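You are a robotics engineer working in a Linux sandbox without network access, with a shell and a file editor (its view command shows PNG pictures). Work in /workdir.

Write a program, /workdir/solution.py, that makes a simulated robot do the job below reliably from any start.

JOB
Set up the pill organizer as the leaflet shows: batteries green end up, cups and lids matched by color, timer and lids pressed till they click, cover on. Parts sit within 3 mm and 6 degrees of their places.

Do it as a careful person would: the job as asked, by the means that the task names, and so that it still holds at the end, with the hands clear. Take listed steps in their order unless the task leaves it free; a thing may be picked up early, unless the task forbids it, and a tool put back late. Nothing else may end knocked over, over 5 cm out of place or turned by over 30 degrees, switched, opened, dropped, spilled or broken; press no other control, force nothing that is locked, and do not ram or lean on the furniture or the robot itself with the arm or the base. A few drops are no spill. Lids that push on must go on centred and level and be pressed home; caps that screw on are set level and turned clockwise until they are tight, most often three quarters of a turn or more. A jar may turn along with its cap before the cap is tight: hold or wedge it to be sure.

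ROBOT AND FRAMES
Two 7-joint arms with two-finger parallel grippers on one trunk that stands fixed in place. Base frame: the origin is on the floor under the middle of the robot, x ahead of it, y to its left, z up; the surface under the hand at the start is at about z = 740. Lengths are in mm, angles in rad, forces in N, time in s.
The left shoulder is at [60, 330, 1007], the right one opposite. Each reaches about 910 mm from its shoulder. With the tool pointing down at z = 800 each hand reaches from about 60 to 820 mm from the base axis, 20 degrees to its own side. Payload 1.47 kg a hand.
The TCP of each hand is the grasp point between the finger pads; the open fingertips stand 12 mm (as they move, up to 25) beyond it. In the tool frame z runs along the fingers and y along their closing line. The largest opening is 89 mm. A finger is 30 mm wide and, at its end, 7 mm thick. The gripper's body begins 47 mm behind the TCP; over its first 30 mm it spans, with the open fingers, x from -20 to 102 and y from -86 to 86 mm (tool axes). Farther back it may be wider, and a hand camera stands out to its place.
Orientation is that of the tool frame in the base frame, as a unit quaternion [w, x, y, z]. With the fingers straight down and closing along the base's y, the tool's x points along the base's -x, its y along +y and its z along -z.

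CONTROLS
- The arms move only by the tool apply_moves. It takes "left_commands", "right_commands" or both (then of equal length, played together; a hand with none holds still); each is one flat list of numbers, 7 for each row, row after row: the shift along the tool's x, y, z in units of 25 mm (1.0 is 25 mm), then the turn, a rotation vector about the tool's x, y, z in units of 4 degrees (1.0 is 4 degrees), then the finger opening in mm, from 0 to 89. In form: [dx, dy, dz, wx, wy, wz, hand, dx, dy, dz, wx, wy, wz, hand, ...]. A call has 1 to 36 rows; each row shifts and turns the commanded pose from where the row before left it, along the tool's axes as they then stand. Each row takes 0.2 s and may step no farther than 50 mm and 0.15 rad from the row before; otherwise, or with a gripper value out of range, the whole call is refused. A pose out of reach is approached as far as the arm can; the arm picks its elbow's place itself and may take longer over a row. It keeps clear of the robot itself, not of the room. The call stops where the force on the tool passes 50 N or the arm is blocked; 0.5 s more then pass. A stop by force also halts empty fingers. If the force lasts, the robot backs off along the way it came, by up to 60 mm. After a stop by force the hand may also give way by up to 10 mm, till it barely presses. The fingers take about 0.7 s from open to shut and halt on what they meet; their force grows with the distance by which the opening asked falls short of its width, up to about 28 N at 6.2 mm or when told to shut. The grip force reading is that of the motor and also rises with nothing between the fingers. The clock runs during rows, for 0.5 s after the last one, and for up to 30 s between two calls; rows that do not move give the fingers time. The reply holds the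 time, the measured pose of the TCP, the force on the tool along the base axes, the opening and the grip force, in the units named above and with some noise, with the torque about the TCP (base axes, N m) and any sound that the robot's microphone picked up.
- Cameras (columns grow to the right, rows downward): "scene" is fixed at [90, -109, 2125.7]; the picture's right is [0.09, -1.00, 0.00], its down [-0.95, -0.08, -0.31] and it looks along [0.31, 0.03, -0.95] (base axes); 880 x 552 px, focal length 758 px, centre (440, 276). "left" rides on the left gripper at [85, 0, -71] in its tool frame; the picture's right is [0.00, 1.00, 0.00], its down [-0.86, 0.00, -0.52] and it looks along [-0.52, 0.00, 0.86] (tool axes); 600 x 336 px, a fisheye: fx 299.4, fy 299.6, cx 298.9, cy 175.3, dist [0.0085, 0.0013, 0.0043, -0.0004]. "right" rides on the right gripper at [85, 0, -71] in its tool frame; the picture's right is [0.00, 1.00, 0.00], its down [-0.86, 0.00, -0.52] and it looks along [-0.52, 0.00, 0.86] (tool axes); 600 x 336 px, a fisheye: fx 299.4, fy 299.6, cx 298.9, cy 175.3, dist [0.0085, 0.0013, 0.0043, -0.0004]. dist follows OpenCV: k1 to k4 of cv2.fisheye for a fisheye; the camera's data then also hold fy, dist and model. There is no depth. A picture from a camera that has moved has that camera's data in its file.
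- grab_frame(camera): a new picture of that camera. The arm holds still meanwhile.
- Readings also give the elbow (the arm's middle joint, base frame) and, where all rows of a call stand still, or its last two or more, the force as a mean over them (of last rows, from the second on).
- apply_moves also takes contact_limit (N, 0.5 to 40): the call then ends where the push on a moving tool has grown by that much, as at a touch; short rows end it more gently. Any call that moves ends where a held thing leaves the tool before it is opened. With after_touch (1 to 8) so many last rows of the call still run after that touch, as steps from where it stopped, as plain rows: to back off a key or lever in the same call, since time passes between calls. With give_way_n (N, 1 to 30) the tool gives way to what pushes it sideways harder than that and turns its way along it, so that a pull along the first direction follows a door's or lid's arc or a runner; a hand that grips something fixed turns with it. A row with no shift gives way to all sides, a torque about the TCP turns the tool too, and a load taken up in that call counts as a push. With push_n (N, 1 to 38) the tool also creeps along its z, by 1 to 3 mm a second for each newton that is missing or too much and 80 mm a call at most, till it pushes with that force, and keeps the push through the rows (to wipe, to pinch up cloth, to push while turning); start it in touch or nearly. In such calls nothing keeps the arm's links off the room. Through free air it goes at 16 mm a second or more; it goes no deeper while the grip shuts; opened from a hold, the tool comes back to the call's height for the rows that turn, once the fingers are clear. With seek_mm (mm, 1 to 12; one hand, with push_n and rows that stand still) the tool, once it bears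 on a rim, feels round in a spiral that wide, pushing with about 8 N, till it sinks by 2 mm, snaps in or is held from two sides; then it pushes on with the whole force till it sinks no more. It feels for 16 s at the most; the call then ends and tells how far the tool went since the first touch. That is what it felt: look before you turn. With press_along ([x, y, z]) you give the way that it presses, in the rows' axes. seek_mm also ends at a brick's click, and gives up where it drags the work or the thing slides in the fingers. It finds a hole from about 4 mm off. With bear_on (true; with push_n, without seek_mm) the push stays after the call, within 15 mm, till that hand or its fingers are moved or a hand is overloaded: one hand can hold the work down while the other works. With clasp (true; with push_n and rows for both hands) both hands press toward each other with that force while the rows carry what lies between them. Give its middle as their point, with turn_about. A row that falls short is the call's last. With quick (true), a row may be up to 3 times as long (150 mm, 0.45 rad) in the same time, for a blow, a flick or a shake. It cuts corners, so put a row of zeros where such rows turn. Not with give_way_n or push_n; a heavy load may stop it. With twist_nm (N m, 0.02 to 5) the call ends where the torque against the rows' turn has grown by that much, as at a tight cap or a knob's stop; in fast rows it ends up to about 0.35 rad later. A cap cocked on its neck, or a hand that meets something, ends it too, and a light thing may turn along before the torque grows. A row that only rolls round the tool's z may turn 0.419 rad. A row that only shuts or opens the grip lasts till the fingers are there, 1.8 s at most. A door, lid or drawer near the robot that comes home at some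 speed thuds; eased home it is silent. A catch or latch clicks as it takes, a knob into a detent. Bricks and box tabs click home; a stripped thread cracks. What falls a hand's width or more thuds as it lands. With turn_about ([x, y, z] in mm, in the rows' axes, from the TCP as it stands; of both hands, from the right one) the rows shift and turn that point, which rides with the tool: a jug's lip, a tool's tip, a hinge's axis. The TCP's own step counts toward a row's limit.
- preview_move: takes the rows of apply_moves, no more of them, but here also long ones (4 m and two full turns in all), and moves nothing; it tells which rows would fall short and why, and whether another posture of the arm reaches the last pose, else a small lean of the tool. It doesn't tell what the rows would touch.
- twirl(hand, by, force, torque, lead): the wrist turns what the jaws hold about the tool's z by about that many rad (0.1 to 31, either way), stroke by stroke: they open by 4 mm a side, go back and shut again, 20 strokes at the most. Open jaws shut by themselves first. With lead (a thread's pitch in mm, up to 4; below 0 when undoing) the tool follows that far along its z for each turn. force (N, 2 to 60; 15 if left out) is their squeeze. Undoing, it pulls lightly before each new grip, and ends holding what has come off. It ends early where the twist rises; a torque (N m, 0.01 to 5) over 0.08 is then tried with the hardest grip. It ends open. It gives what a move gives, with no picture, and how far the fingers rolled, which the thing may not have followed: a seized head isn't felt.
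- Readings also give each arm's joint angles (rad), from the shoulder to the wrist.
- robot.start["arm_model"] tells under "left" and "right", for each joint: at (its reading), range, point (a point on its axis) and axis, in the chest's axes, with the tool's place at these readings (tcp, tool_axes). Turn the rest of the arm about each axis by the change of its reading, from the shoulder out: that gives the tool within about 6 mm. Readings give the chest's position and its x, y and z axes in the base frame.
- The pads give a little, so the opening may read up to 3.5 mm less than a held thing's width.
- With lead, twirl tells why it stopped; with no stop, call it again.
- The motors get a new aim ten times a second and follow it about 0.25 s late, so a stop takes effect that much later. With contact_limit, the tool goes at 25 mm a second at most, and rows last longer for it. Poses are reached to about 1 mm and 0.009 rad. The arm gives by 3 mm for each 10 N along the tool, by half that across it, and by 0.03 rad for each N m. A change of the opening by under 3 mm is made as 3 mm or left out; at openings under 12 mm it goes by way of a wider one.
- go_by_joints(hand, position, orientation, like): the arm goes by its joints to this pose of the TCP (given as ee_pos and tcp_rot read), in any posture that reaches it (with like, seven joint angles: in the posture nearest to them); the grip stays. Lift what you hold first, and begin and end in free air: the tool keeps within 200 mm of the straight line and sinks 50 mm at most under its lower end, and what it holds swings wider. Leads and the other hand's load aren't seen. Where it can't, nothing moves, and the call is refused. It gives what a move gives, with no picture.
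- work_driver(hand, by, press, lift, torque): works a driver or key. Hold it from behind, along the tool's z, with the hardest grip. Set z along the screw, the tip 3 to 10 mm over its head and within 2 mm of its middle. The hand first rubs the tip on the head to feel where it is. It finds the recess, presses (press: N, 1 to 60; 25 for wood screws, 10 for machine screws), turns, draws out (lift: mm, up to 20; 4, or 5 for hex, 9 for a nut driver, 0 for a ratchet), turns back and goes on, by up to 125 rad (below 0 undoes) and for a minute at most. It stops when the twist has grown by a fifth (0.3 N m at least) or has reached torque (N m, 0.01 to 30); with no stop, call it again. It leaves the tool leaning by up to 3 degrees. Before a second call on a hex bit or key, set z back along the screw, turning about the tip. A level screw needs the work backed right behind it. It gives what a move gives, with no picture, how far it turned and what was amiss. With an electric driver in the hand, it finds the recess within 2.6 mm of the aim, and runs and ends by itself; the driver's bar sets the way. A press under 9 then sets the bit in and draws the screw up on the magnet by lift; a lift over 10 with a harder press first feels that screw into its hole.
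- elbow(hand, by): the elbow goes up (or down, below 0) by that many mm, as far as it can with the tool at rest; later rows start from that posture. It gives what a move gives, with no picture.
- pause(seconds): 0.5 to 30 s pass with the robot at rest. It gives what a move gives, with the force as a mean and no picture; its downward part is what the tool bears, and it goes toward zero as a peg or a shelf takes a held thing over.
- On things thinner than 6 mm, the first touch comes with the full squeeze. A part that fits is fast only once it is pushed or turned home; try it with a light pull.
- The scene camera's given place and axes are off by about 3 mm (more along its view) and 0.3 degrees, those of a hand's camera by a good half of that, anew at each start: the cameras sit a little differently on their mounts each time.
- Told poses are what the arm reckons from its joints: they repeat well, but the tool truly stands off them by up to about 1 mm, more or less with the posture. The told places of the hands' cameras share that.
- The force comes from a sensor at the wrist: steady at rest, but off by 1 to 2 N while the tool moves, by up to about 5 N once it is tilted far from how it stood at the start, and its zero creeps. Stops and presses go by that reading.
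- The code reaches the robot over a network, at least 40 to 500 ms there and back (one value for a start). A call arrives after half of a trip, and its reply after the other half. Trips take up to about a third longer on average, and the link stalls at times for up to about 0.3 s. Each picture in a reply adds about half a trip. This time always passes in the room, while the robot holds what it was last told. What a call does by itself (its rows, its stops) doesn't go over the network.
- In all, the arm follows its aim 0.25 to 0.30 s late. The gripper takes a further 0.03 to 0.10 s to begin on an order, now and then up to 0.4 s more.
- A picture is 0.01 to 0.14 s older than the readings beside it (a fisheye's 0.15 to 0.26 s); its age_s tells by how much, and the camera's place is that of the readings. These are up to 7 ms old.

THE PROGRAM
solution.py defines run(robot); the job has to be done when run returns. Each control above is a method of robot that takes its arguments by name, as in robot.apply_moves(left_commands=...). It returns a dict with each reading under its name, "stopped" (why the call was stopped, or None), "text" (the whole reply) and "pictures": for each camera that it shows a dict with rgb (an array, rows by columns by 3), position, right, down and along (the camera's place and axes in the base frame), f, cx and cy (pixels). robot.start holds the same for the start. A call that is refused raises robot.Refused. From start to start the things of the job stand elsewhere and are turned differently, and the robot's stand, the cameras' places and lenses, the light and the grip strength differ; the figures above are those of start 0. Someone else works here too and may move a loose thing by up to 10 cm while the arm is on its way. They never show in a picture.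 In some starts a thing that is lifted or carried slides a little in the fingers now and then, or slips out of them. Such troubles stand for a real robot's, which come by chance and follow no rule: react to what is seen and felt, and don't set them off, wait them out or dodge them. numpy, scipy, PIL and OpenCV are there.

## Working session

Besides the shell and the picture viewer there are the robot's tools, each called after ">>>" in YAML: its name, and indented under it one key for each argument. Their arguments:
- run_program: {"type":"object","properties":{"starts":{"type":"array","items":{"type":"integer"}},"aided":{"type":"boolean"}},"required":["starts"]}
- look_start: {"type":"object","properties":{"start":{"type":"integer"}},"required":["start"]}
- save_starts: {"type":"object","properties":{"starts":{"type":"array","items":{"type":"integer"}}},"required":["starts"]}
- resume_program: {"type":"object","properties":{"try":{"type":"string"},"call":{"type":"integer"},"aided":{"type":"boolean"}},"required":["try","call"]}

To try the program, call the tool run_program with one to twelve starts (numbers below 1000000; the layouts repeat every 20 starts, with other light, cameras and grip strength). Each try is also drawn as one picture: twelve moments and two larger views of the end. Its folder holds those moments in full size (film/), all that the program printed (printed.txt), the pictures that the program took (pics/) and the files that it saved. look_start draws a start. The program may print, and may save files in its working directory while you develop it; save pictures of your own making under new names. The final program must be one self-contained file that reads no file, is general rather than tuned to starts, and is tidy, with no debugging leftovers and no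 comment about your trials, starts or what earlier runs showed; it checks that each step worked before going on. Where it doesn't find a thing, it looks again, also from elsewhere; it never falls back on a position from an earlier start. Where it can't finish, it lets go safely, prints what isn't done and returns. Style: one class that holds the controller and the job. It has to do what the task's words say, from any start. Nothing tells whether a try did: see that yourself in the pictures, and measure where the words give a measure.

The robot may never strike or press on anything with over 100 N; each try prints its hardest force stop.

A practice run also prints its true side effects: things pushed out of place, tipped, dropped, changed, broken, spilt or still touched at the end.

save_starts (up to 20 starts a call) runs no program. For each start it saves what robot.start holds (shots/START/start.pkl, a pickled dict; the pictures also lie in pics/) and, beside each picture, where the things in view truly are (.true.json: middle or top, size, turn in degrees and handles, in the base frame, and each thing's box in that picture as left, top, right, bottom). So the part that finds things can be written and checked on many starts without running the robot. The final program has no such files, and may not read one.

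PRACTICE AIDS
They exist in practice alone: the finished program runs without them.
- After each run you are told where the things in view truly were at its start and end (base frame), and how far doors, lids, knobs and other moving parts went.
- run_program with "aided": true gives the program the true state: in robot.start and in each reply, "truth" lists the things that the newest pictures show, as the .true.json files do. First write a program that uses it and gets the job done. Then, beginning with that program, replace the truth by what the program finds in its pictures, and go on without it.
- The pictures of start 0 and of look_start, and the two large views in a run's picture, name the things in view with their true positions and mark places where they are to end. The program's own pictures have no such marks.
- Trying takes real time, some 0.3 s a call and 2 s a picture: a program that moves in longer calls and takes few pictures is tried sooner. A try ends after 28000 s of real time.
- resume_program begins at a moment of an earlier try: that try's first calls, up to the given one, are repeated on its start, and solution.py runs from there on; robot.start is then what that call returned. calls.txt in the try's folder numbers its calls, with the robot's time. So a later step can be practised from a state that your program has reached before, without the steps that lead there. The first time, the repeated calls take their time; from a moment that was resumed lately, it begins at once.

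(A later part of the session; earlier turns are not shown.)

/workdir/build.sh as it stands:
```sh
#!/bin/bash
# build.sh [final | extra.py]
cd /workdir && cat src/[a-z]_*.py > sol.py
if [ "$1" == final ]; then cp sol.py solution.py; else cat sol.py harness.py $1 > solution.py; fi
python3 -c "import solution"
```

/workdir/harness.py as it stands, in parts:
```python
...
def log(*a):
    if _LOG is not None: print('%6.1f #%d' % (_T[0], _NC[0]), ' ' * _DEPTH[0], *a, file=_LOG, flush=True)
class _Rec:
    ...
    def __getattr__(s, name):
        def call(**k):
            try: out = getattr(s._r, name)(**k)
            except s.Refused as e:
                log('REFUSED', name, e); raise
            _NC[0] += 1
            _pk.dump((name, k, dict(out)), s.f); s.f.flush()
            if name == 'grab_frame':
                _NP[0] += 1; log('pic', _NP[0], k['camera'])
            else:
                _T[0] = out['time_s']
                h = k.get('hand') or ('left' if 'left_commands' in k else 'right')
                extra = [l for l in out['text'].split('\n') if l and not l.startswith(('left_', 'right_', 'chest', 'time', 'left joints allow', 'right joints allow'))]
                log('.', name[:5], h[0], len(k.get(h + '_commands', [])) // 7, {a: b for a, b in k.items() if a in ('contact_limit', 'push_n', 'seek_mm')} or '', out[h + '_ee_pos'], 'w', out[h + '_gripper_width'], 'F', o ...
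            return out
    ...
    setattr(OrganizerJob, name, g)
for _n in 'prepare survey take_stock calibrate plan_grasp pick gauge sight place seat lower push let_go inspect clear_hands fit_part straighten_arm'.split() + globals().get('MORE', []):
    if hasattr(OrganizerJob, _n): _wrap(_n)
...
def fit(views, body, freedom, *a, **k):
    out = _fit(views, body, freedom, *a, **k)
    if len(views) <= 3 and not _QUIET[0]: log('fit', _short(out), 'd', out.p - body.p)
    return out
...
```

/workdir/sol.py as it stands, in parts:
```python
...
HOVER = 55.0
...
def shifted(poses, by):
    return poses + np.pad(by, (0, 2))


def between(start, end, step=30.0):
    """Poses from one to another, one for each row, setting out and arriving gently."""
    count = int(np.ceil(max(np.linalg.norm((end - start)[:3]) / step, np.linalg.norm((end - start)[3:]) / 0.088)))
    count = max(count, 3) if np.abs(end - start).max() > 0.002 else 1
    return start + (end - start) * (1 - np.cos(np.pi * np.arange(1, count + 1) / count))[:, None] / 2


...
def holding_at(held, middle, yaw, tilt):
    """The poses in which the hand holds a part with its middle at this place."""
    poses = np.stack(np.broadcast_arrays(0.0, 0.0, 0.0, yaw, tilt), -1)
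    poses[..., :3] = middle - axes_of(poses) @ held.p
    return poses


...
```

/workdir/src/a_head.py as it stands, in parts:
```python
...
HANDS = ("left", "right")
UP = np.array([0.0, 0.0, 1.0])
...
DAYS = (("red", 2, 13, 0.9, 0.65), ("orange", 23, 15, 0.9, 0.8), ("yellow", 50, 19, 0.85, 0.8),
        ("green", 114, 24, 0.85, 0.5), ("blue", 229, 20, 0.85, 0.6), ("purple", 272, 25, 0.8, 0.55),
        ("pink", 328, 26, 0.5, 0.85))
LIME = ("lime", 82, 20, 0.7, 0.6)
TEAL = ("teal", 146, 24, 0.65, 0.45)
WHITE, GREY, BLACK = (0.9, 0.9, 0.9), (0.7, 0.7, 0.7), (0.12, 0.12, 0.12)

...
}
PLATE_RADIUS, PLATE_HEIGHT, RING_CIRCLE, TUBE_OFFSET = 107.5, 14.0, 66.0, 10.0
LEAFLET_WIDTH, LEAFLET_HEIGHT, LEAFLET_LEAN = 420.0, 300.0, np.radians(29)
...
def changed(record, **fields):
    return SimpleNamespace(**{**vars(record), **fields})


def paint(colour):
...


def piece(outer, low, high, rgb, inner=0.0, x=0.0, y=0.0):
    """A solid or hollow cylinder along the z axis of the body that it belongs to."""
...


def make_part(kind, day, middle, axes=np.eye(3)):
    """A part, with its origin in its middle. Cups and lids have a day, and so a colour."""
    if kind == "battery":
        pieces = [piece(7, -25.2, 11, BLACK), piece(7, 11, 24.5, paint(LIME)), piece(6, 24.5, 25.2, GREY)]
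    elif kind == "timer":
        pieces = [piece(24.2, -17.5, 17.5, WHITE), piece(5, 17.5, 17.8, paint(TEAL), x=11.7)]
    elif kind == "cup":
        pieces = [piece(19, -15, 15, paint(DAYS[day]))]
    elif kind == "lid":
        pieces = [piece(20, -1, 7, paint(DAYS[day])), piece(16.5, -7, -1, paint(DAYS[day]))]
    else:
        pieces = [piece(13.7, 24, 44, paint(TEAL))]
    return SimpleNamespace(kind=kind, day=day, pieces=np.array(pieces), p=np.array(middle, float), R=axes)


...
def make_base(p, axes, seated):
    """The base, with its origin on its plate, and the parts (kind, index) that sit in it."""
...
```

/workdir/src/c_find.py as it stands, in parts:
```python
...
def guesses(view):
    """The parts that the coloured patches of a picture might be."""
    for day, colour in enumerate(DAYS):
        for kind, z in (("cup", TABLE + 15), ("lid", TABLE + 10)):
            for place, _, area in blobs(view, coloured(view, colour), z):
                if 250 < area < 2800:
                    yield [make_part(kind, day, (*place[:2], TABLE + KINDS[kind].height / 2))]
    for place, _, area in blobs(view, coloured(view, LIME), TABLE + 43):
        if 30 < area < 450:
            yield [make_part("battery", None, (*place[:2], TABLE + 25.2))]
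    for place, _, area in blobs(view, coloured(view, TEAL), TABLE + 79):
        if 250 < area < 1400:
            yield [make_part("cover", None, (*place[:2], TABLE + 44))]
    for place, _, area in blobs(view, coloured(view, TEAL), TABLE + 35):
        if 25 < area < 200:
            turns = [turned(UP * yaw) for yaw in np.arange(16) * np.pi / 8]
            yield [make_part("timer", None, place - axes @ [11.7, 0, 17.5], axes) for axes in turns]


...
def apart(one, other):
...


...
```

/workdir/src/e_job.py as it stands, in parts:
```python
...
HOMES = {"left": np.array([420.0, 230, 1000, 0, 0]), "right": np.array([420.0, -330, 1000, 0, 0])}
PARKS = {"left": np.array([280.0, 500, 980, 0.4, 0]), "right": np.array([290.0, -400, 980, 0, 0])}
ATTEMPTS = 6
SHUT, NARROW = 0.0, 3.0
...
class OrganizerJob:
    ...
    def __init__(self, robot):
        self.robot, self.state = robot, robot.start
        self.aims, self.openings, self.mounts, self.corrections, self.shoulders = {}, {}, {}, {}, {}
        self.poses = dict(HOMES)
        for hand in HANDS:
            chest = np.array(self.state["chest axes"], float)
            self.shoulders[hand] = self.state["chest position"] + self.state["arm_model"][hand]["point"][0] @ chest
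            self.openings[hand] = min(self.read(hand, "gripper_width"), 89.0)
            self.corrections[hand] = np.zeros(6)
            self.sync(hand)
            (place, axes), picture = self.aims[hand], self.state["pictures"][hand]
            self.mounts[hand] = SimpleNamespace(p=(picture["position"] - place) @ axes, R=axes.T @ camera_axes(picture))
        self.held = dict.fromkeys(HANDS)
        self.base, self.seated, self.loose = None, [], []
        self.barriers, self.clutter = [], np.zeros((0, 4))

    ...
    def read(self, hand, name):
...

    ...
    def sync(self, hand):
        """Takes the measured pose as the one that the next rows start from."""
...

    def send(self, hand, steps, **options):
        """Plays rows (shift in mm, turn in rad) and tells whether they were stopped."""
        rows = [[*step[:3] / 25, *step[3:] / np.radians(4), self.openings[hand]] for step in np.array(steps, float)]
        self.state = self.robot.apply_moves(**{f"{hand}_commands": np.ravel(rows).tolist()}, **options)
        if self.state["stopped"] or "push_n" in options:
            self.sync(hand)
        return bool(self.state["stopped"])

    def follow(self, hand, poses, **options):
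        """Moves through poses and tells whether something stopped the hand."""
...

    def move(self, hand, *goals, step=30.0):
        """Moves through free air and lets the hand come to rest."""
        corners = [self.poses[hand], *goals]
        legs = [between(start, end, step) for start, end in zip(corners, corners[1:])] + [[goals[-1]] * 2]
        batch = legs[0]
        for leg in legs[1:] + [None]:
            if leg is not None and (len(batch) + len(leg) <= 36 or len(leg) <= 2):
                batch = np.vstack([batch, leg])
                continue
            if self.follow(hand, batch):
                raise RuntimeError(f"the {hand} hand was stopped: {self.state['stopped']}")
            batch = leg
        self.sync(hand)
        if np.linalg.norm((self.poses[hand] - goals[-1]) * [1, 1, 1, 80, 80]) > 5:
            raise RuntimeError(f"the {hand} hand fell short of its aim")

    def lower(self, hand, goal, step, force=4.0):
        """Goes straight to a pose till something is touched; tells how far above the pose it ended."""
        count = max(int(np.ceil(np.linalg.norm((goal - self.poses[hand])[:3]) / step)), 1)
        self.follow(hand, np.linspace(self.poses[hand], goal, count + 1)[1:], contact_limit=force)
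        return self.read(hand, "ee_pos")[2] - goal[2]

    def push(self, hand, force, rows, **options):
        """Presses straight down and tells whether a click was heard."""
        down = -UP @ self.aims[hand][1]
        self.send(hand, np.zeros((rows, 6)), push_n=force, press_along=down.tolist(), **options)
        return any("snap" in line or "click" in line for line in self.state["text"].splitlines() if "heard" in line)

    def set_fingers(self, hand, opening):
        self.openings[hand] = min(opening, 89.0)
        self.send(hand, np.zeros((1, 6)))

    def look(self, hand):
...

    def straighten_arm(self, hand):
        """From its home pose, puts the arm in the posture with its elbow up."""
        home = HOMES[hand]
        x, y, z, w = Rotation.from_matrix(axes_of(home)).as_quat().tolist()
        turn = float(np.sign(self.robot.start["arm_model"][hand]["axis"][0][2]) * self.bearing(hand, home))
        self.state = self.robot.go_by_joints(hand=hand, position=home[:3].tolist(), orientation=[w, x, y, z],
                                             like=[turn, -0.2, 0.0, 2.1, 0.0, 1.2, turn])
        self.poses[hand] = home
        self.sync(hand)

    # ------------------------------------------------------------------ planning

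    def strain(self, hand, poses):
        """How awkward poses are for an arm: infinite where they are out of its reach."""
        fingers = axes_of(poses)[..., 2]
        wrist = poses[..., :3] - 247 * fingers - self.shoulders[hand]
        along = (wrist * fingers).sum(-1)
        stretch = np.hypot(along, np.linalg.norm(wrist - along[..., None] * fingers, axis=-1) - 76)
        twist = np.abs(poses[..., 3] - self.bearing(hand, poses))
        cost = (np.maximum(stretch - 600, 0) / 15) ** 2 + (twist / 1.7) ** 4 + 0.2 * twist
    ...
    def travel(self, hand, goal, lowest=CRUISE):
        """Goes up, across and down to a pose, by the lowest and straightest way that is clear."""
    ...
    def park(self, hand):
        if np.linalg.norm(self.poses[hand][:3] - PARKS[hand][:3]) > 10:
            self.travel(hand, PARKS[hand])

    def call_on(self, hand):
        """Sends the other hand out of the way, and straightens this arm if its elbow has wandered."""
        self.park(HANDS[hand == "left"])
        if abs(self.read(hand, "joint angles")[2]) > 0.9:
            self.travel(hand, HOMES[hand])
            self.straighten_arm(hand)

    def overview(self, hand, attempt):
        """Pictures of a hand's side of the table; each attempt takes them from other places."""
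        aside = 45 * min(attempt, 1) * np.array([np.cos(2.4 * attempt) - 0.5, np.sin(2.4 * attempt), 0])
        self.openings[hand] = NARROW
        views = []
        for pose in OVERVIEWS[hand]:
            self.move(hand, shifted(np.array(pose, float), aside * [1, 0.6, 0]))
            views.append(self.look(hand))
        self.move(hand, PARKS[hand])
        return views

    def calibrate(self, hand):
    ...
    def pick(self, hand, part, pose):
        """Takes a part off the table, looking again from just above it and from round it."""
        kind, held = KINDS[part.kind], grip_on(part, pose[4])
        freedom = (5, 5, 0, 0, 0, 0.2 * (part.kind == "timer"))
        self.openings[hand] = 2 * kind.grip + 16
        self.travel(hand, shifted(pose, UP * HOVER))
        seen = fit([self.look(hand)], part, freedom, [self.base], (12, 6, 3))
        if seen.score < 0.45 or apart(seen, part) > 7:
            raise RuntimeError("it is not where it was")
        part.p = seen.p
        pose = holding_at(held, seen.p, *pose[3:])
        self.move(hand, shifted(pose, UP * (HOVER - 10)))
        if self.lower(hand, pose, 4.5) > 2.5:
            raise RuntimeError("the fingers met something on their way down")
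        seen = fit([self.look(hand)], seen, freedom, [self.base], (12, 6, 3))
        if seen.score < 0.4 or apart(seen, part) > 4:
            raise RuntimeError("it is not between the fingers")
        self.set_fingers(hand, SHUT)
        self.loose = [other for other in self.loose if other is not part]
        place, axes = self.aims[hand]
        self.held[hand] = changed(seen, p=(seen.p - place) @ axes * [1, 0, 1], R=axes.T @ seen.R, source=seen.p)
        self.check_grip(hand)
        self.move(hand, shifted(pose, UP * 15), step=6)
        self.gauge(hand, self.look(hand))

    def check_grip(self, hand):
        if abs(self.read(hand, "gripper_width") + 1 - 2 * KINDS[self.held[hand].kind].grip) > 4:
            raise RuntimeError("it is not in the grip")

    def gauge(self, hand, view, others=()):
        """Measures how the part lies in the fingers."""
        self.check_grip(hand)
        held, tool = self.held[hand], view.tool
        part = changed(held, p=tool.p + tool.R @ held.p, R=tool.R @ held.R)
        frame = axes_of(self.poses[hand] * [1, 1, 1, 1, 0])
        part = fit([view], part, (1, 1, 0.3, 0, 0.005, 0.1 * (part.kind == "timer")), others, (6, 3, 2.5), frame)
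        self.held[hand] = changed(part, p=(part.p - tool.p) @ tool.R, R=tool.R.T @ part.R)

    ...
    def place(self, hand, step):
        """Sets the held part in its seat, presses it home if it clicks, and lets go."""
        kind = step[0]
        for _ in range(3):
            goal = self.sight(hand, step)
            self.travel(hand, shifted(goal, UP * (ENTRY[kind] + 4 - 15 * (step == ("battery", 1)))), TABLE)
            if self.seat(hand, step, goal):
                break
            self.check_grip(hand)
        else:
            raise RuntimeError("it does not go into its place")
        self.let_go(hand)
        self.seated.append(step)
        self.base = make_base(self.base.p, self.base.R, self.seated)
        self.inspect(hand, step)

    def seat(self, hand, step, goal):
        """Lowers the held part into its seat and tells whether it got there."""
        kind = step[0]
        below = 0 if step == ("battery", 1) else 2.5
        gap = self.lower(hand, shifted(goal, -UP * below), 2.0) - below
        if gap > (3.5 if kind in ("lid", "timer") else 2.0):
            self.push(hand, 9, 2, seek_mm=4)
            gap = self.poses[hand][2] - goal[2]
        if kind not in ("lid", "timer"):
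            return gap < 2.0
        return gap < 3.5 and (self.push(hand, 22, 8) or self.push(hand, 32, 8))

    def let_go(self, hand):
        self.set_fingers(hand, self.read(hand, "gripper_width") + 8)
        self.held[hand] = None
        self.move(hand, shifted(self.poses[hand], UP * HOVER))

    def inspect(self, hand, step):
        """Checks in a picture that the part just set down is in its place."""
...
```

View /workdir/v/a.png

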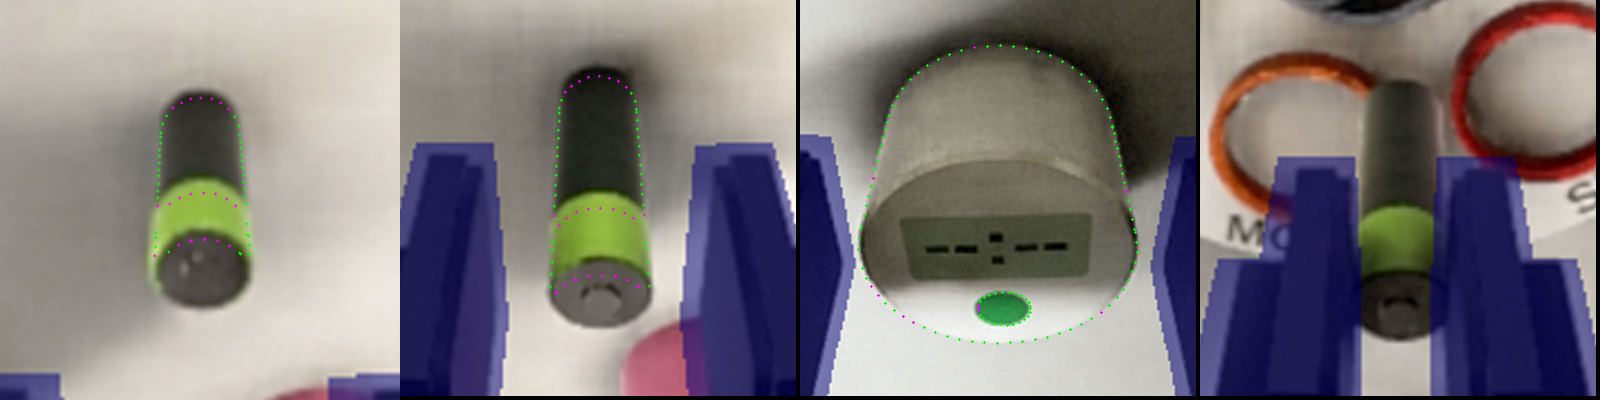

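```bash
cd /workdir && python3 - <<'EOF'
s=open('src/a_head.py').read()
s=s.replace("[piece(7, -25.2, 11, BLACK), piece(7, 11, 24.5, paint(LIME)), piece(6, 24.5, 25.2, GREY)]","[piece(6.9, -25.2, 10, BLACK), piece(7.1, 10, 23.6, paint(LIME)), piece(7, 23.6, 23.8, METAL)]")
s=s.replace("WHITE, GREY, BLACK = (0.9, 0.9, 0.9), (0.7, 0.7, 0.7), (0.12, 0.12, 0.12)","WHITE, GREY, METAL, BLACK = ((level,) * 3 for level in (0.9, 0.7, 0.5, 0.12))")
s=s.replace("piece(24.2, -17.5, 17.5, WHITE), piece(5, 17.5, 17.8, paint(TEAL), x=11.7)","piece(24.2, -17.2, 17, WHITE), piece(5, 17, 17.3, paint(TEAL), x=DOT_OFFSET)")
s=s.replace("piece(19, -15, 15,","piece(18.7, -14.7, 15,").replace("piece(20, -1, 7, paint(DAYS[day])), piece(16.5,","piece(19.8, -1, 6.9, paint(DAYS[day])), piece(15.5,").replace("piece(13.7, 24, 44,","piece(14, 24, 43.6,")
s=s.replace("PLATE_RADIUS, PLATE_HEIGHT, RING_CIRCLE, TUBE_OFFSET = 107.5, 14.0, 66.0, 10.0","PLATE_RADIUS, PLATE_HEIGHT, RING_CIRCLE, TUBE_OFFSET, DOT_OFFSET = 107.5, 14.0, 66.0, 10.0, 12.5")
open('src/a_head.py','w').write(s)
s=open('src/c_find.py').read()
s=s.replace("[11.7, 0, 17.5]","[DOT_OFFSET, 0, 17.5]")
open('src/c_find.py','w').write(s)
s=open('src/e_job.py').read()
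s=s.replace('''        if self.state["stopped"] or "push_n" in options:''','''        self.clicked |= any("heard" in line and ("snap" in line or "click" in line)
                            for line in self.state["text"].splitlines())
        if self.state["stopped"] or "push_n" in options:''')
s=s.replace("        self.held = dict.fromkeys(HANDS)\n","        self.held, self.clicked = dict.fromkeys(HANDS), False\n")
old=s[s.index("    def move(self"):s.index("    def lower(self")]
s=s.replace(old,'''    def move(self, hand, *goals, step=30.0):
        """Moves through free air and lets the hand come to rest at the last of these poses."""
        for _ in range(2):
            batches = [[]]
            for start, end in zip([self.poses[hand], *goals], goals):
                leg = list(between(start, end, step))
                batches += [batches.pop() + leg] if len(batches[-1]) + len(leg) <= 34 or not batches[-1] else [leg]
            batches[-1] += [goals[-1]] * 2
            if any(self.follow(hand, batch) for batch in batches):
                raise RuntimeError(f"the {hand} hand was stopped: {self.state['stopped']}")
            self.sync(hand)
            if np.linalg.norm((self.poses[hand] - goals[-1]) * [1, 1, 1, 80, 80]) < 4:
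                return
            goals = goals[-1:]
        raise RuntimeError(f"the {hand} hand fell short of its aim")

''')
old=s[s.index("    def push(self"):s.index("    def set_fingers(self")]
s=s.replace(old,'''    def feel_for_hole(self, hand):
        self.send(hand, np.zeros((2, 6)), push_n=9, seek_mm=4, press_along=(-UP @ self.aims[hand][1]).tolist())

''')
s=s.replace('''            self.straighten_arm(hand)

    def overview''','''            self.straighten_arm(hand)
        self.raise_elbow(hand)

    def overview''')
s=s.replace('''    # ------------------------------------------------------------------ planning
''','''    def raise_elbow(self, hand):
        """Swings the elbow back to the top, from where the shoulder does not wind up."""
        _, pitch, roll = self.read(hand, "joint angles")[:3]
        if abs(np.sin(pitch) * np.sin(roll)) > 0.15:
            self.state = self.robot.elbow(hand=hand, by=200)
            self.sync(hand)

    # ------------------------------------------------------------------ planning
''')
s=s.replace('''        if np.linalg.norm(self.poses[hand][:3] - PARKS[hand][:3]) > 10:
            self.travel(hand, PARKS[hand])''','''        if np.linalg.norm(self.poses[hand][:3] - PARKS[hand][:3]) > 10:
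            self.travel(hand, PARKS[hand])
            self.raise_elbow(hand)''')
s=s.replace('''        self.move(hand, PARKS[hand])
        return views''','''        self.move(hand, PARKS[hand])
        self.raise_elbow(hand)
        return views''')
s=s.replace('"left": np.array([280.0, 500, 980, 0.4, 0]), "right": np.array([290.0, -400, 980, 0, 0])','"left": np.array([360.0, 500, 980, 0.4, 0]), "right": np.array([340.0, -420, 980, 0, 0])')
old=s[s.index("        seen = fit([self.look(hand)], part, freedom"):s.index("    def check_grip")]
s=s.replace(old,'''        views = [self.look(hand)]
        seen = fit(views, part, freedom, [self.base], (12, 6, 3))
        if seen.score < 0.45 or apart(seen, part) > 7:
            raise RuntimeError("it is not where it was")
        part.p = seen.p
        pose = holding_at(held, seen.p, *pose[3:])
        self.move(hand, shifted(pose, UP * (HOVER - 10)))
        if self.lower(hand, pose, 4.5) > 2.5:
            raise RuntimeError("the fingers met something on their way down")
        views.append(self.look(hand))
        seen = fit(views[1:], seen, freedom, [self.base], (12, 6, 3))
        if seen.score < 0.4 or apart(seen, part) > 4:
            raise RuntimeError("it is not between the fingers")
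        seen, tool = fit(views, seen, (2, 2, 0.5, *freedom[3:]), [self.base], (4, 2.5, 2.5)), views[1].tool
        self.set_fingers(hand, SHUT)
        self.loose = [other for other in self.loose if other is not part]
        self.held[hand] = changed(seen, p=(seen.p - tool.p) @ tool.R * [1, 0, 1], R=tool.R.T @ seen.R, source=part.p)
        self.check_grip(hand)
        self.move(hand, shifted(pose, UP * 15), step=6)
        self.gauge(hand, self.look(hand))

''')
s=s.replace('(1, 1, 0.3, 0, 0.005, 0.1 * (part.kind == "timer")), others','(1, 1, 0, 0, 0, 0.1 * (part.kind == "timer")), others')
old=s[s.index("        self.let_go(hand)\n        self.seated.append(step)"):s.index("    def let_go")]
s=s.replace(old,'''        self.seated.append(step)
        self.base = make_base(self.base.p, self.base.R, self.seated)
        self.let_go(hand)
        self.inspect(hand, step)

    def seat(self, hand, step, goal):
        """Lowers the held part into its seat and tells whether it got there."""
        clicks, self.clicked = step[0] in ("lid", "timer"), False
        below, near = 0 if step == ("battery", 1) else 2.5, 3.5 if clicks else 2.0
        gap = self.lower(hand, shifted(goal, -UP * below), 2.0) - below
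        if gap > near:
            self.feel_for_hole(hand)
            gap = self.poses[hand][2] - goal[2]
        if not clicks or gap > near:
            return gap < near
        for force in (20, 30):
            self.lower(hand, shifted(self.poses[hand], -UP * (force * 0.7 + 5)), 1.5, force)
            if self.clicked:
                break
        return self.clicked

''')
open('src/e_job.py','w').write(s)
s=open('harness.py').read()
s=s.replace("extra or '')","[e[:70] for e in extra] or '')").replace("lower push let_go","lower feel_for_hole let_go")
s+='''
ATTEMPTS = 3
'''
open('harness.py','w').write(s)
EOF
./build.sh
```

```text
(no output)
```

>>> run_program:
  starts: [0,16,5]

```text
start 0: the program ran to its end; ended at 683 s after 358 calls; force stops 0; side effects: none; picture: runs/010_start0/film.png
truly, at the start (base frame, mm): pill organizer base middle [537.0, -19.0, 762.0], turned -88.0 degrees; day cup middle [326.0, 151.0, 755.0], turned -83.0 degrees; day cup middle [442.0, 287.0, 755.0], turned -129.0 degrees; day cup middle [440.0, 212.0, 755.0], turned 120.0 degrees; day cup middle [523.0, 279.0, 755.0], turned -108.0 degrees; day cup middle [363.0, 82.0, 755.0], turned -96.0 degrees; day cup middle [500.0, 135.0, 755.0], turned -110.0 degrees; day cup middle [578.0, 140.0, 755.0], turned -95.0 degrees; timer battery middle [558.0, 215.0, 765.0], turned 41.0 degrees; timer battery middle [654.0, 126.0, 765.0], turned 29.0 degrees; dust cover middle [669.0, -332.0, 784.0], turned -100.0 degrees; day lid middle [491.0, -414.0, 747.0], turned 38.0 degrees; day lid middle [599.0, -171.0, 747.0], turned -83.0 degrees; day lid middle [461.0, -255.0, 747.0], turned -134.0 degrees; day lid middle [405.0, -419.0, 747.0], turned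 -38.0 degrees; day lid middle [484.0, -177.0, 747.0], turned -59.0 degrees
truly, at the end (base frame, mm): pill organizer base middle [534.0, -20.0, 762.0], turned -88.0 degrees; day cup middle [468.0, -22.0, 769.0], turned -87.0 degrees; day cup middle [491.0, 30.0, 769.0], turned -149.0 degrees; day cup middle [546.0, 45.0, 769.0], turned 103.0 degrees; day cup middle [592.0, 11.0, 769.0], turned -112.0 degrees; day cup middle [595.0, -46.0, 769.0], turned -101.0 degrees; day cup middle [551.0, -83.0, 769.0], turned -169.0 degrees; day cup middle [495.0, -73.0, 769.0], turned -168.0 degrees; dust cover middle [534.0, -21.0, 798.0], turned -67.0 degrees; day lid middle [468.0, -22.0, 785.0], turned 77.0 degrees; day lid middle [491.0, 30.0, 785.0], turned 0.0 degrees; day lid middle [546.0, 45.0, 785.0], turned -97.0 degrees; day lid middle [592.0, 11.0, 785.0], turned -21.0 degrees; day lid middle [595.0, -46.0, 785.0], turned -65.0 degrees; day lid middle [551.0, -83.0, 785.0], turned 20.0 degrees; day lid middle [495.0, -73.0, 785.0], turned 67.0 degrees
purple cup: it is not between the fingers
The organizer is set up.
sim 683 s real 956 s pics 114

start 16: the program ran to its end; ended at 270 s after 132 calls; force stops 0; side effects: none; picture: runs/010_start16/film.png
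truly, at the start (base frame, mm): pill organizer base middle [647.0, -165.0, 762.0], turned -90.0 degrees; day cup middle [381.0, 129.0, 755.0], turned -46.0 degrees; day cup middle [618.0, 155.0, 755.0], turned 120.0 degrees; day cup middle [486.0, 50.0, 755.0], turned -178.0 degrees; day cup middle [549.0, 44.0, 755.0], turned -105.0 degrees; day cup middle [445.0, -120.0, 755.0], turned -88.0 degrees; day cup middle [627.0, 13.0, 755.0], turned -115.0 degrees; day cup middle [813.0, -54.0, 755.0], turned -70.0 degrees; timer battery middle [694.0, 192.0, 765.0], turned 99.0 degrees; timer battery middle [443.0, 96.0, 765.0], turned 50.0 degrees; dust cover middle [889.0, -508.0, 784.0], turned 116.0 degrees; day lid middle [538.0, -660.0, 747.0], turned 167.0 degrees; day lid middle [706.0, -321.0, 747.0], turned 163.0 degrees; day lid middle [469.0, -291.0, 747.0], turned -126.0 degrees; day lid middle [498.0, -538.0, 747.0], turned 148.0 degrees; day lid middle [632.0, -350.0, 747.0], turned 172.0 degrees
truly, at the end (base frame, mm): pill organizer base middle [647.0, -165.0, 762.0], turned -90.0 degrees; day cup middle [381.0, 129.0, 755.0], turned -46.0 degrees; day cup middle [618.0, 155.0, 755.0], turned 120.0 degrees; day cup middle [486.0, 50.0, 755.0], turned -178.0 degrees; day cup middle [549.0, 44.0, 755.0], turned -105.0 degrees; day cup middle [445.0, -120.0, 755.0], turned -88.0 degrees; day cup middle [627.0, 13.0, 755.0], turned -115.0 degrees; day cup middle [813.0, -54.0, 755.0], turned -70.0 degrees; timer battery middle [648.0, -176.0, 779.0], turned 70.0 degrees; timer battery middle [601.0, -213.0, 766.0], turned 6.0 degrees; dust cover middle [889.0, -508.0, 784.0], turned 116.0 degrees; day lid middle [538.0, -660.0, 747.0], turned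 167.0 degrees; day lid middle [706.0, -321.0, 747.0], turned 163.0 degrees; day lid middle [469.0, -291.0, 747.0], turned -126.0 degrees; day lid middle [498.0, -538.0, 747.0], turned 148.0 degrees; day lid middle [632.0, -350.0, 747.0], turned 172.0 degrees
battery: the right hand was stopped: stopped in row 15 (right hand): the held thing left the tool; the commanded pose is now the measured one
battery: it is not to be seen
battery: it is not to be seen
battery: it is not to be seen
Not done: battery, timer, red cup, orange cup, yellow cup, green cup, blue cup, purple cup, pink cup, red lid, orange lid, yellow lid, green lid, blue lid, purple lid, pink lid, cover
sim 270 s real 339 s pics 46

start 5: the program ran to its end; ended at 784 s after 359 calls; force stops 0; side effects: none; picture: runs/010_start5/film.png
truly, at the start (base frame, mm): pill organizer base middle [588.0, -158.0, 762.0], turned -96.0 degrees; day cup middle [272.0, -2.0, 755.0], turned 111.0 degrees; day cup middle [486.0, 175.0, 755.0], turned 101.0 degrees; day cup middle [461.0, 36.0, 755.0], turned 104.0 degrees; day cup middle [536.0, 103.0, 755.0], turned -107.0 degrees; day cup middle [366.0, -79.0, 755.0], turned 146.0 degrees; day cup middle [525.0, 3.0, 755.0], turned -178.0 degrees; day cup middle [663.0, 26.0, 755.0], turned -98.0 degrees; timer battery middle [788.0, 116.0, 765.0], turned 128.0 degrees; timer battery middle [678.0, 150.0, 765.0], turned -14.0 degrees; dust cover middle [611.0, -475.0, 784.0], turned -88.0 degrees; day lid middle [320.0, -614.0, 747.0], turned 138.0 degrees; day lid middle [653.0, -328.0, 747.0], turned -71.0 degrees; day lid middle [362.0, -414.0, 747.0], turned 25.0 degrees; day lid middle [432.0, -516.0, 747.0], turned -61.0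 degrees; day lid middle [464.0, -336.0, 747.0], turned -118.0 degrees
truly, at the end (base frame, mm): pill organizer base middle [577.0, -147.0, 762.0], turned -97.0 degrees; day cup middle [511.0, -138.0, 769.0], turned 119.0 degrees; day cup middle [542.0, -90.0, 769.0], turned 82.0 degrees; day cup middle [599.0, -85.0, 769.0], turned 97.0 degrees; day cup middle [639.0, -126.0, 769.0], turned -160.0 degrees; day cup middle [632.0, -182.0, 769.0], turned 101.0 degrees; day cup middle [583.0, -212.0, 769.0], turned -156.0 degrees; day cup middle [529.0, -193.0, 769.0], turned -62.0 degrees; dust cover middle [576.0, -146.0, 798.0], turned -55.0 degrees; day lid middle [511.0, -138.0, 785.0], turned -151.0 degrees; day lid middle [542.0, -90.0, 785.0], turned -25.0 degrees; day lid middle [599.0, -85.0, 785.0], turned 84.0 degrees; day lid middle [639.0, -126.0, 785.0], turned -45.0 degrees; day lid middle [632.0, -182.0, 785.0], turned -173.0 degrees; day lid middle [583.0, -212.0, 785.0], turned -1.0 degrees; day lid middle [529.0, -193.0, 785.0], turned 9.0 degrees
purple cup: it is not where it was
The organizer is set up.
sim 784 s real 1093 s pics 113
```

```bash
cd /workdir && cat > summ.py <<'EOF'
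import re,sys,numpy as np
num=lambda s:np.array(re.findall(r'-?\d+\.?\d*',s),float)
for run in sys.argv[1:]:
    txt=open(f'runs/{run}/log.txt').read(); print('==',run)
    for blk in re.split(r'(?=^.*> fit_part)',txt,flags=re.M)[1:]:
        t,c,name=re.match(r'\s*(\S+) #(\d+).*fit_part \(\((.*?)\)\)',blk).groups(); out=['#'+c,name.replace(', ','')[:3]+name[-1]]
        m=re.search(r'< plan_grasp \((\w)\w+, \[(.*?)\]',blk)
        if m: out+=[m[1],'t%.0f'%np.degrees(num(m[2])[4])]
        pk=blk.split('> place')[0]
        out+=['pk '+'/'.join(re.findall(r'fit (?!base)\S.*? s(\d\.\d+)/',pk.split('> gauge')[0])).replace('0.','.')]
        zs=re.findall(r'fit (?!base).*? d \[(.*?)\]',pk.split('> gauge')[0])
        if len(zs)>2: out+=['dz%.1f'%num(zs[2])[2]]
        for m in re.finditer(r'held \w+\[(.*?)\] l(\S+) s(\S+)/(\d+)',blk): out+=['h'+','.join('%.1f'%v for v in num(m[1]))+' '+m[3][1:]+'/'+m[4]]
        for m in re.finditer(r'fit base.*? s(\S+)/\d+ d \[(.*?)\]\n.*< sight \[(.*?)\]',blk): out+=['B'+','.join('%.1f'%v for v in num(m[2]))+' y%.0f'%np.degrees(num(m[3])[3])]
        for m in re.finditer(r'> seat .*?\[(.*?)\](.*?)< seat (\w+)',blk,re.S):
            g=num(m[1])
            for l in re.finditer(r"\. apply \w \d+ \{'(\w+)': ([\d.]+).*?\} \[(.*?)\].*?F \[(.*?)\] j \[.*?\](.*)",m[2]):
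                out+=[('seek' if l[1]=='push_n' else 'L'+l[2].split('.')[0])+'('+','.join('%.1f'%v for v in num(l[3])-g[:3])+')'+('*' if 'heard' in l[5] else '')]
            if m[3]!='True': out+=['NOT']
        m=re.search(r'fit base.*? d \[(.*?)\]\n.*fit .* s(\S+)/(\d+) d \[(.*?)\]\n.*< inspect',blk)
        if m: out+=['I'+','.join('%.1f'%v for v in num(m[1])[:2]),m[2][1:]+'/'+m[3],'%.1f'%np.hypot(*num(m[4])[:2])]
        m=re.search(r"!  fit_part \w+\((.*)\)",blk)
        if m: out+=['!!'+m[1][:70]]
        print(' '.join(out))
EOF
python3 summ.py 010_start0 010_start5 010_start16; grep -h "elbow\|go_by" runs/010_start5/log.txt | cut -c1-170 | head -8; grep -c elbow runs/010_start5/log.txt
```

```text
== 010_start0
#38 bat0 l t0 pk .84/.78/.94 dz-0.8 h0.2,0.5,38.7 .79/40 h0.2,0.5,38.7 .68/39 B0.8,-0.3,0.0 y-37 L4(-0.4,-0.3,-1.2) I-0.2,0.2 .80/36 0.4
#54 bat1 l t10 pk .76/.62/.75 dz-0.7 h-6.1,0.8,37.8 .61/30 h-6.1,1.1,37.8 .78/32 B-0.5,0.0,0.1 y-85 L4(-0.4,-0.0,0.1) I0.2,0.2 .56/40 0.4
#70 tim0 r t0 pk .72/.89/.82 dz-0.1 h-0.4,-0.1,25.1 .83/81 h0.0,-0.3,25.1 .84/55 B0.1,0.5,-0.1 y33 L4(0.6,0.7,6.7) seek(-1.7,1.4,0.9) L20(-1.8,0.4,-4.6)* I-3.2,-0.8 .76/25 0.7
#88 cup0 l t0 pk .89/.90/.94 dz-0.5 h0.8,0.5,25.9 .82/37 h0.7,0.5,25.9 .82/37 B-2.6,-1.6,-0.5 y-41 L4(-0.0,-0.4,0.2) I-0.2,0.2 .76/29 0.3
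#104 cup1 l t0 pk .90/.90/.89 dz-0.3 h0.6,0.4,25.2 .83/39 h0.7,0.4,25.2 .83/38 B-0.1,-0.2,-0.6 y-25 L4(0.0,0.2,0.6) I-0.1,0.3 .72/28 0.8
#120 cup2 r t0 pk .90/.73/.95 dz1.2 h0.2,-0.2,24.7 .81/35 h0.4,-0.3,24.7 .76/34 B-0.4,1.3,0.6 y38 L4(0.2,0.3,-0.1) I0.2,-0.1 .78/29 0.2
#136 cup3 l t0 pk .89/.77/.92 dz-0.4 h0.7,0.5,25.5 .82/36 h0.7,0.5,25.5 .58/35 B0.3,-0.7,0.2 y-11 L4(0.8,0.0,-0.5) I0.4,0.3 .74/27 0.5
#152 cup4 l t0 pk .88/.87/.93 dz-0.3 h0.2,0.5,24.7 .78/37 h0.1,0.4,24.7 .78/37 B-0.2,0.1,0.2 y-45 L4(0.3,-0.8,-0.4) I0.5,0.1 .70/25 0.2
#167 cup5 l t5 pk .79/.00 !!'it is not between the fingers'
#193 cup5 l t5 pk .71/.68/.77 dz-0.7 h-1.9,0.4,25.6 .65/38 h-1.9,0.4,25.6 .67/37 B1.6,-0.2,0.3 y-40 L4(0.0,-0.6,-0.7) I0.3,0.1 .64/25 0.2
#208 cup6 l t5 pk .90/.87/.66 dz-0.1 h-0.8,0.3,24.6 .81/34 h-0.7,0.5,24.6 .80/32 B-0.4,-0.2,-0.0 y-93 L4(-0.3,-1.0,0.0) I-0.1,-0.1 .68/26 0.3
#224 lid0 r t0 pk .86/.62/.86 dz-0.8 h-0.5,-0.1,24.5 .79/31 h-0.7,-0.2,24.5 .79/31 B-0.1,1.2,-0.3 y27 L4(0.1,0.6,0.6) L20(-0.1,1.1,-0.7)* I-0.1,-0.2 .80/33 1.1
#241 lid1 r t0 pk .88/.81/.93 dz-0.9 h-0.2,-0.2,24.1 .80/32 h-0.3,-0.3,24.1 .68/30 B-0.2,-0.4,0.1 y100 L4(0.3,0.0,0.3) L20(0.1,0.7,-0.9)* I0.2,0.0 .80/32 0.9
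#258 lid2 r t0 pk .84/.81/.92 dz-0.7 h-0.6,-0.2,23.4 .79/31 h-0.6,-0.4,23.4 .76/30 B0.2,-0.2,-0.2 y48 L4(0.8,0.0,0.8) L20(0.6,1.2,0.0)* I0.2,0.0 .80/33 0.8
#275 lid3 r t0 pk .74/.53/.65 dz-0.6 h-0.7,-0.1,23.1 .68/33 h-0.9,-0.1,23.1 .72/31 B0.2,-0.0,0.0 y3 L4(0.9,0.7,0.6) L20(0.8,0.8,-0.5)* I-0.1,-0.0 .74/31 0.9
#291 lid4 l t0 pk .86/.62/.81 dz-0.4 h0.9,0.4,24.2 .80/32 h0.7,0.5,24.2 .74/30 B0.5,-0.1,-0.3 y-55 L4(0.5,-0.8,1.1) L20(0.4,-1.3,-0.6)* I0.0,0.3 .81/35 1.0
#308 lid5 l t0 pk .87/.63/.86 dz-0.9 h-0.6,0.4,24.0 .76/33 h-0.7,0.7,24.0 .72/32 B-0.1,0.1,-0.1 y-100 L4(-0.3,-0.2,0.6) L20(-0.6,-1.0,-0.4)* I0.3,-0.2 .64/31 0.4
#325 lid6 r t0 pk .88/.86/.93 dz-0.3 h-0.3,-0.2,24.4 .80/33 h-0.4,-0.2,24.4 .80/33 B-0.0,0.4,-0.8 y30 L4(0.6,0.2,1.3) L20(0.6,0.2,0.3)* I-0.3,-0.2 .80/33 0.4
#342 cov0 r t0 pk .64/.58/.66 dz-0.7 h0.2,-0.1,55.6 .65/23 h0.3,-0.1,55.6 .60/22 B-0.4,-0.6,-1.1 y33 L4(-0.0,0.0,1.3) I0.1,0.3 .53/49 0.9
== 010_start5
#39 bat0 l t20 pk .77/.68/.77 dz-0.3 h-10.7,0.2,37.1 .75/24 h-10.7,0.2,37.1 .66/24 B0.1,0.2,0.3 y-44 L4(0.3,-0.1,-0.3) I0.1,0.1 .74/30 0.8
#55 bat1 l t15 pk .71/.70/.77 dz-0.3 h-7.0,0.1,38.0 .66/27 h-6.8,0.1,38.1 .62/21 B-0.4,-0.1,0.2 y-82 L4(0.4,-0.2,0.6) I0.2,0.4 .55/32 0.5
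#71 tim0 r t5 pk .73/.91/.84 dz-0.4 h-1.4,0.8,25.7 .86/84 h-1.3,1.1,25.7 .81/55 B0.3,-0.5,0.1 y18 L4(0.5,-0.5,6.3) seek(0.3,-0.1,-0.4)* L20(0.9,-0.6,-1.5) I-0.8,0.4 .75/24 0.6
#89 cup0 l t5 pk .86/.90/.93 dz-0.0 h-0.2,0.4,25.1 .81/34 h-0.3,0.5,25.1 .72/32 B-1.0,1.1,0.1 y-46 L4(0.1,0.0,5.5) seek(-2.1,8.2,0.4) I-3.8,4.7 .73/29 0.7
#108 cup1 l t5 pk .90/.87/.94 dz0.1 h-0.7,0.1,24.9 .82/37 h-0.6,-0.0,24.9 .73/37 B-4.0,4.3,-0.0 y-41 L4(0.9,-0.3,0.3) I0.2,0.3 .78/29 0.8
#124 cup2 r t0 pk .90/.87/.93 dz0.2 h0.3,0.6,24.0 .83/38 h0.4,0.5,24.0 .82/37 B-0.1,-0.3,0.3 y34 L4(0.6,0.1,4.9) seek(-7.9,6.3,-0.3) I-6.5,4.0 .78/37 2.5
#142 cup3 r t0 pk .87/.78/.87 dz-0.1 h0.7,0.5,25.4 .83/39 h0.5,0.6,25.4 .76/38 B-6.5,5.4,0.5 y-11 L4(0.3,-0.5,-0.1) I0.1,0.3 .68/29 0.3
#158 cup4 r t0 pk .88/.85/.93 dz-0.2 h0.2,0.6,25.1 .81/34 h0.2,0.7,25.1 .80/32 B0.2,0.1,0.2 y-6 L4(0.4,-0.1,5.5) seek(0.6,-0.2,-0.4) I0.1,0.4 .79/30 0.5
#174 cup5 r t0 pk .00 !!'it is not where it was'
#198 cup5 r t0 pk .85/.76/.86 dz0.0 h0.9,0.7,24.9 .83/38 h1.0,0.8,24.9 .64/37 B0.4,-0.3,-0.2 y53 L4(0.6,0.5,0.6) I-0.4,0.1 .75/28 0.5
#213 cup6 r t10 pk .90/.73/.93 dz0.8 h-2.7,0.6,24.6 .81/35 h-2.7,0.7,24.6 .81/35 B-0.4,-0.1,-0.2 y66 L4(0.8,-0.1,1.1) I-0.1,-0.0 .73/29 1.0
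#228 lid0 r t0 pk .75/.54/.76 dz-0.7 h0.5,0.8,23.8 .78/33 h0.3,0.7,23.8 .79/31 B-0.1,-1.0,-0.6 y23 L4(0.5,0.7,1.0) L20(0.7,0.1,0.1)* I-0.4,0.6 .81/35 0.9
#244 lid1 r t0 pk .87/.81/.92 dz-0.8 h-0.0,0.7,23.9 .80/33 h-0.0,0.6,23.9 .75/28 B-0.5,0.8,-0.3 y87 L4(0.3,0.2,0.5) L20(0.2,1.0,-0.8)* I-0.3,-0.0 .79/31 1.0
#261 lid2 r t0 pk .82/.83/.89 dz-0.6 h-0.1,0.5,23.7 .80/32 h-0.1,0.5,23.7 .72/32 B-0.1,0.2,-0.1 y44 L4(0.6,0.2,0.6) L20(0.6,0.1,-0.8)* I-0.1,0.4 .80/32 0.7
#278 lid3 r t0 pk .70/.43/.60 dz-0.0 h-0.0,0.6,23.6 .60/32 h-0.3,0.8,23.6 .71/30 B0.5,0.0,0.0 y-11 L4(0.0,-0.3,0.6) L20(0.9,-0.4,-0.6)* I0.1,0.6 .78/32 0.5
#295 lid4 r t0 pk .80/.64/.76 dz-0.5 h0.8,0.7,24.3 .79/31 h0.6,0.8,24.3 .76/29 B-0.2,0.1,0.1 y-56 L4(-0.1,-0.2,0.3) L20(0.5,-0.4,-0.7)* I0.5,0.2 .77/36 0.5
#311 lid5 r t0 pk .87/.48/.75 dz-0.3 h-0.1,0.3,23.9 .53/32 h-0.0,0.5,23.9 .78/32 B0.9,-0.1,-0.7 y62 L4(1.0,0.2,0.7) L20(1.3,-0.5,-0.6)* I-0.1,0.5 .80/37 0.4
#327 lid6 r t0 pk .86/.86/.93 dz-0.4 h0.4,0.7,23.6 .79/31 h0.3,0.7,23.6 .79/31 B-0.2,0.0,-0.8 y66 L4(0.6,-0.8,1.6) L20(1.3,-0.2,0.5)* I-0.3,0.2 .79/35 0.2
#343 cov0 r t0 pk .72/.61/.70 dz-0.6 h0.1,0.9,55.7 .62/24 h0.2,0.9,55.7 .68/23 B-0.7,0.2,-0.6 y19 L4(0.6,-0.2,0.1) I0.2,0.1 .58/51 1.0
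== 010_start16
#39 bat0 r t0 pk .90/.81/.92 dz-0.3 h-0.0,0.3,38.4 .74/42 !!'the right hand was stopped: stopped in row 15 (right hand): the held 
#73 bat0 l t25 pk .84/.79/.86 dz-0.0 h-15.4,-0.1,37.1 .77/27 h-15.5,-0.1,37.1 .74/27 B0.2,-0.9,0.4 y-41 L4(0.0,-0.2,-0.1) I0.1,-0.3 .77/27 0.6
#88 bat1 pk  !!'it is not to be seen'
#110 bat1 pk  !!'it is not to be seen'
#132 bat1 pk  !!'it is not to be seen'
   6.8 #2    . go_by l 0  [419.6, 230.0, 999.6] w 3.8 F [0.1, 0.0, 0.0] j [ 0.3 -0.3  0.   2.3  0.   1.2  0.3] 
  14.4 #4    . go_by r 0  [419.9, -330.0, 1000.0] w 3.5 F [-0.3, -0.1, 0.1] j [-0.  -0.4  0.   2.3  0.   1.2 -0. ] 
  46.1 #23   . elbow l 0  [360.2, 500.3, 980.1] w 3.8 F [0.0, 0.1, 0.1] j [-0.1 -0.5 -0.4  2.4 -0.2  1.2  0. ] ['left hand out of reach, approached as far as the arm can:
 104.6 #39    . elbow l 0  [360.0, 500.3, 979.7] w 3.8 F [0.2, 0.2, 0.0] j [-0.  -0.5 -0.4  2.4 -0.2  1.2  0.1] ['left hand out of reach, approached as far as the arm can
 116.2 #40   . elbow l 0  [360.1, 500.4, 979.9] w 3.8 F [-0.3, 0.3, -0.1] j [-0.3 -0.4 -0.2  2.4 -0.1  1.2 -0.1] ['left hand out of reach, approached as far as the arm ca
 148.2 #56   . elbow l 0  [584.6, -166.1, 870.6] w 22.0 F [-0.2, 0.1, -0.2] j [ 0.5  0.8  0.3  1.4 -0.3  0.7  0.2] ['left hand out of reach, approached as far as the arm 
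 280.1 #109   . elbow l 0  [517.4, -140.1, 849.2] w 45.1 F [-0.2, -0.2, 0.3] j [ 0.5  0.7  0.4  1.4 -0.3  0.9  0.2] ['left hand out of reach, approached as far as the arm
 357.6 #143   . elbow r 0  [599.9, -85.4, 847.9] w 45.8 F [-0.5, 0.4, 0.0] j [ 0.1  0.6  0.4  1.7 -0.2  1.  -0. ] ['right hand out of reach, approached as far as the arm 
9
```

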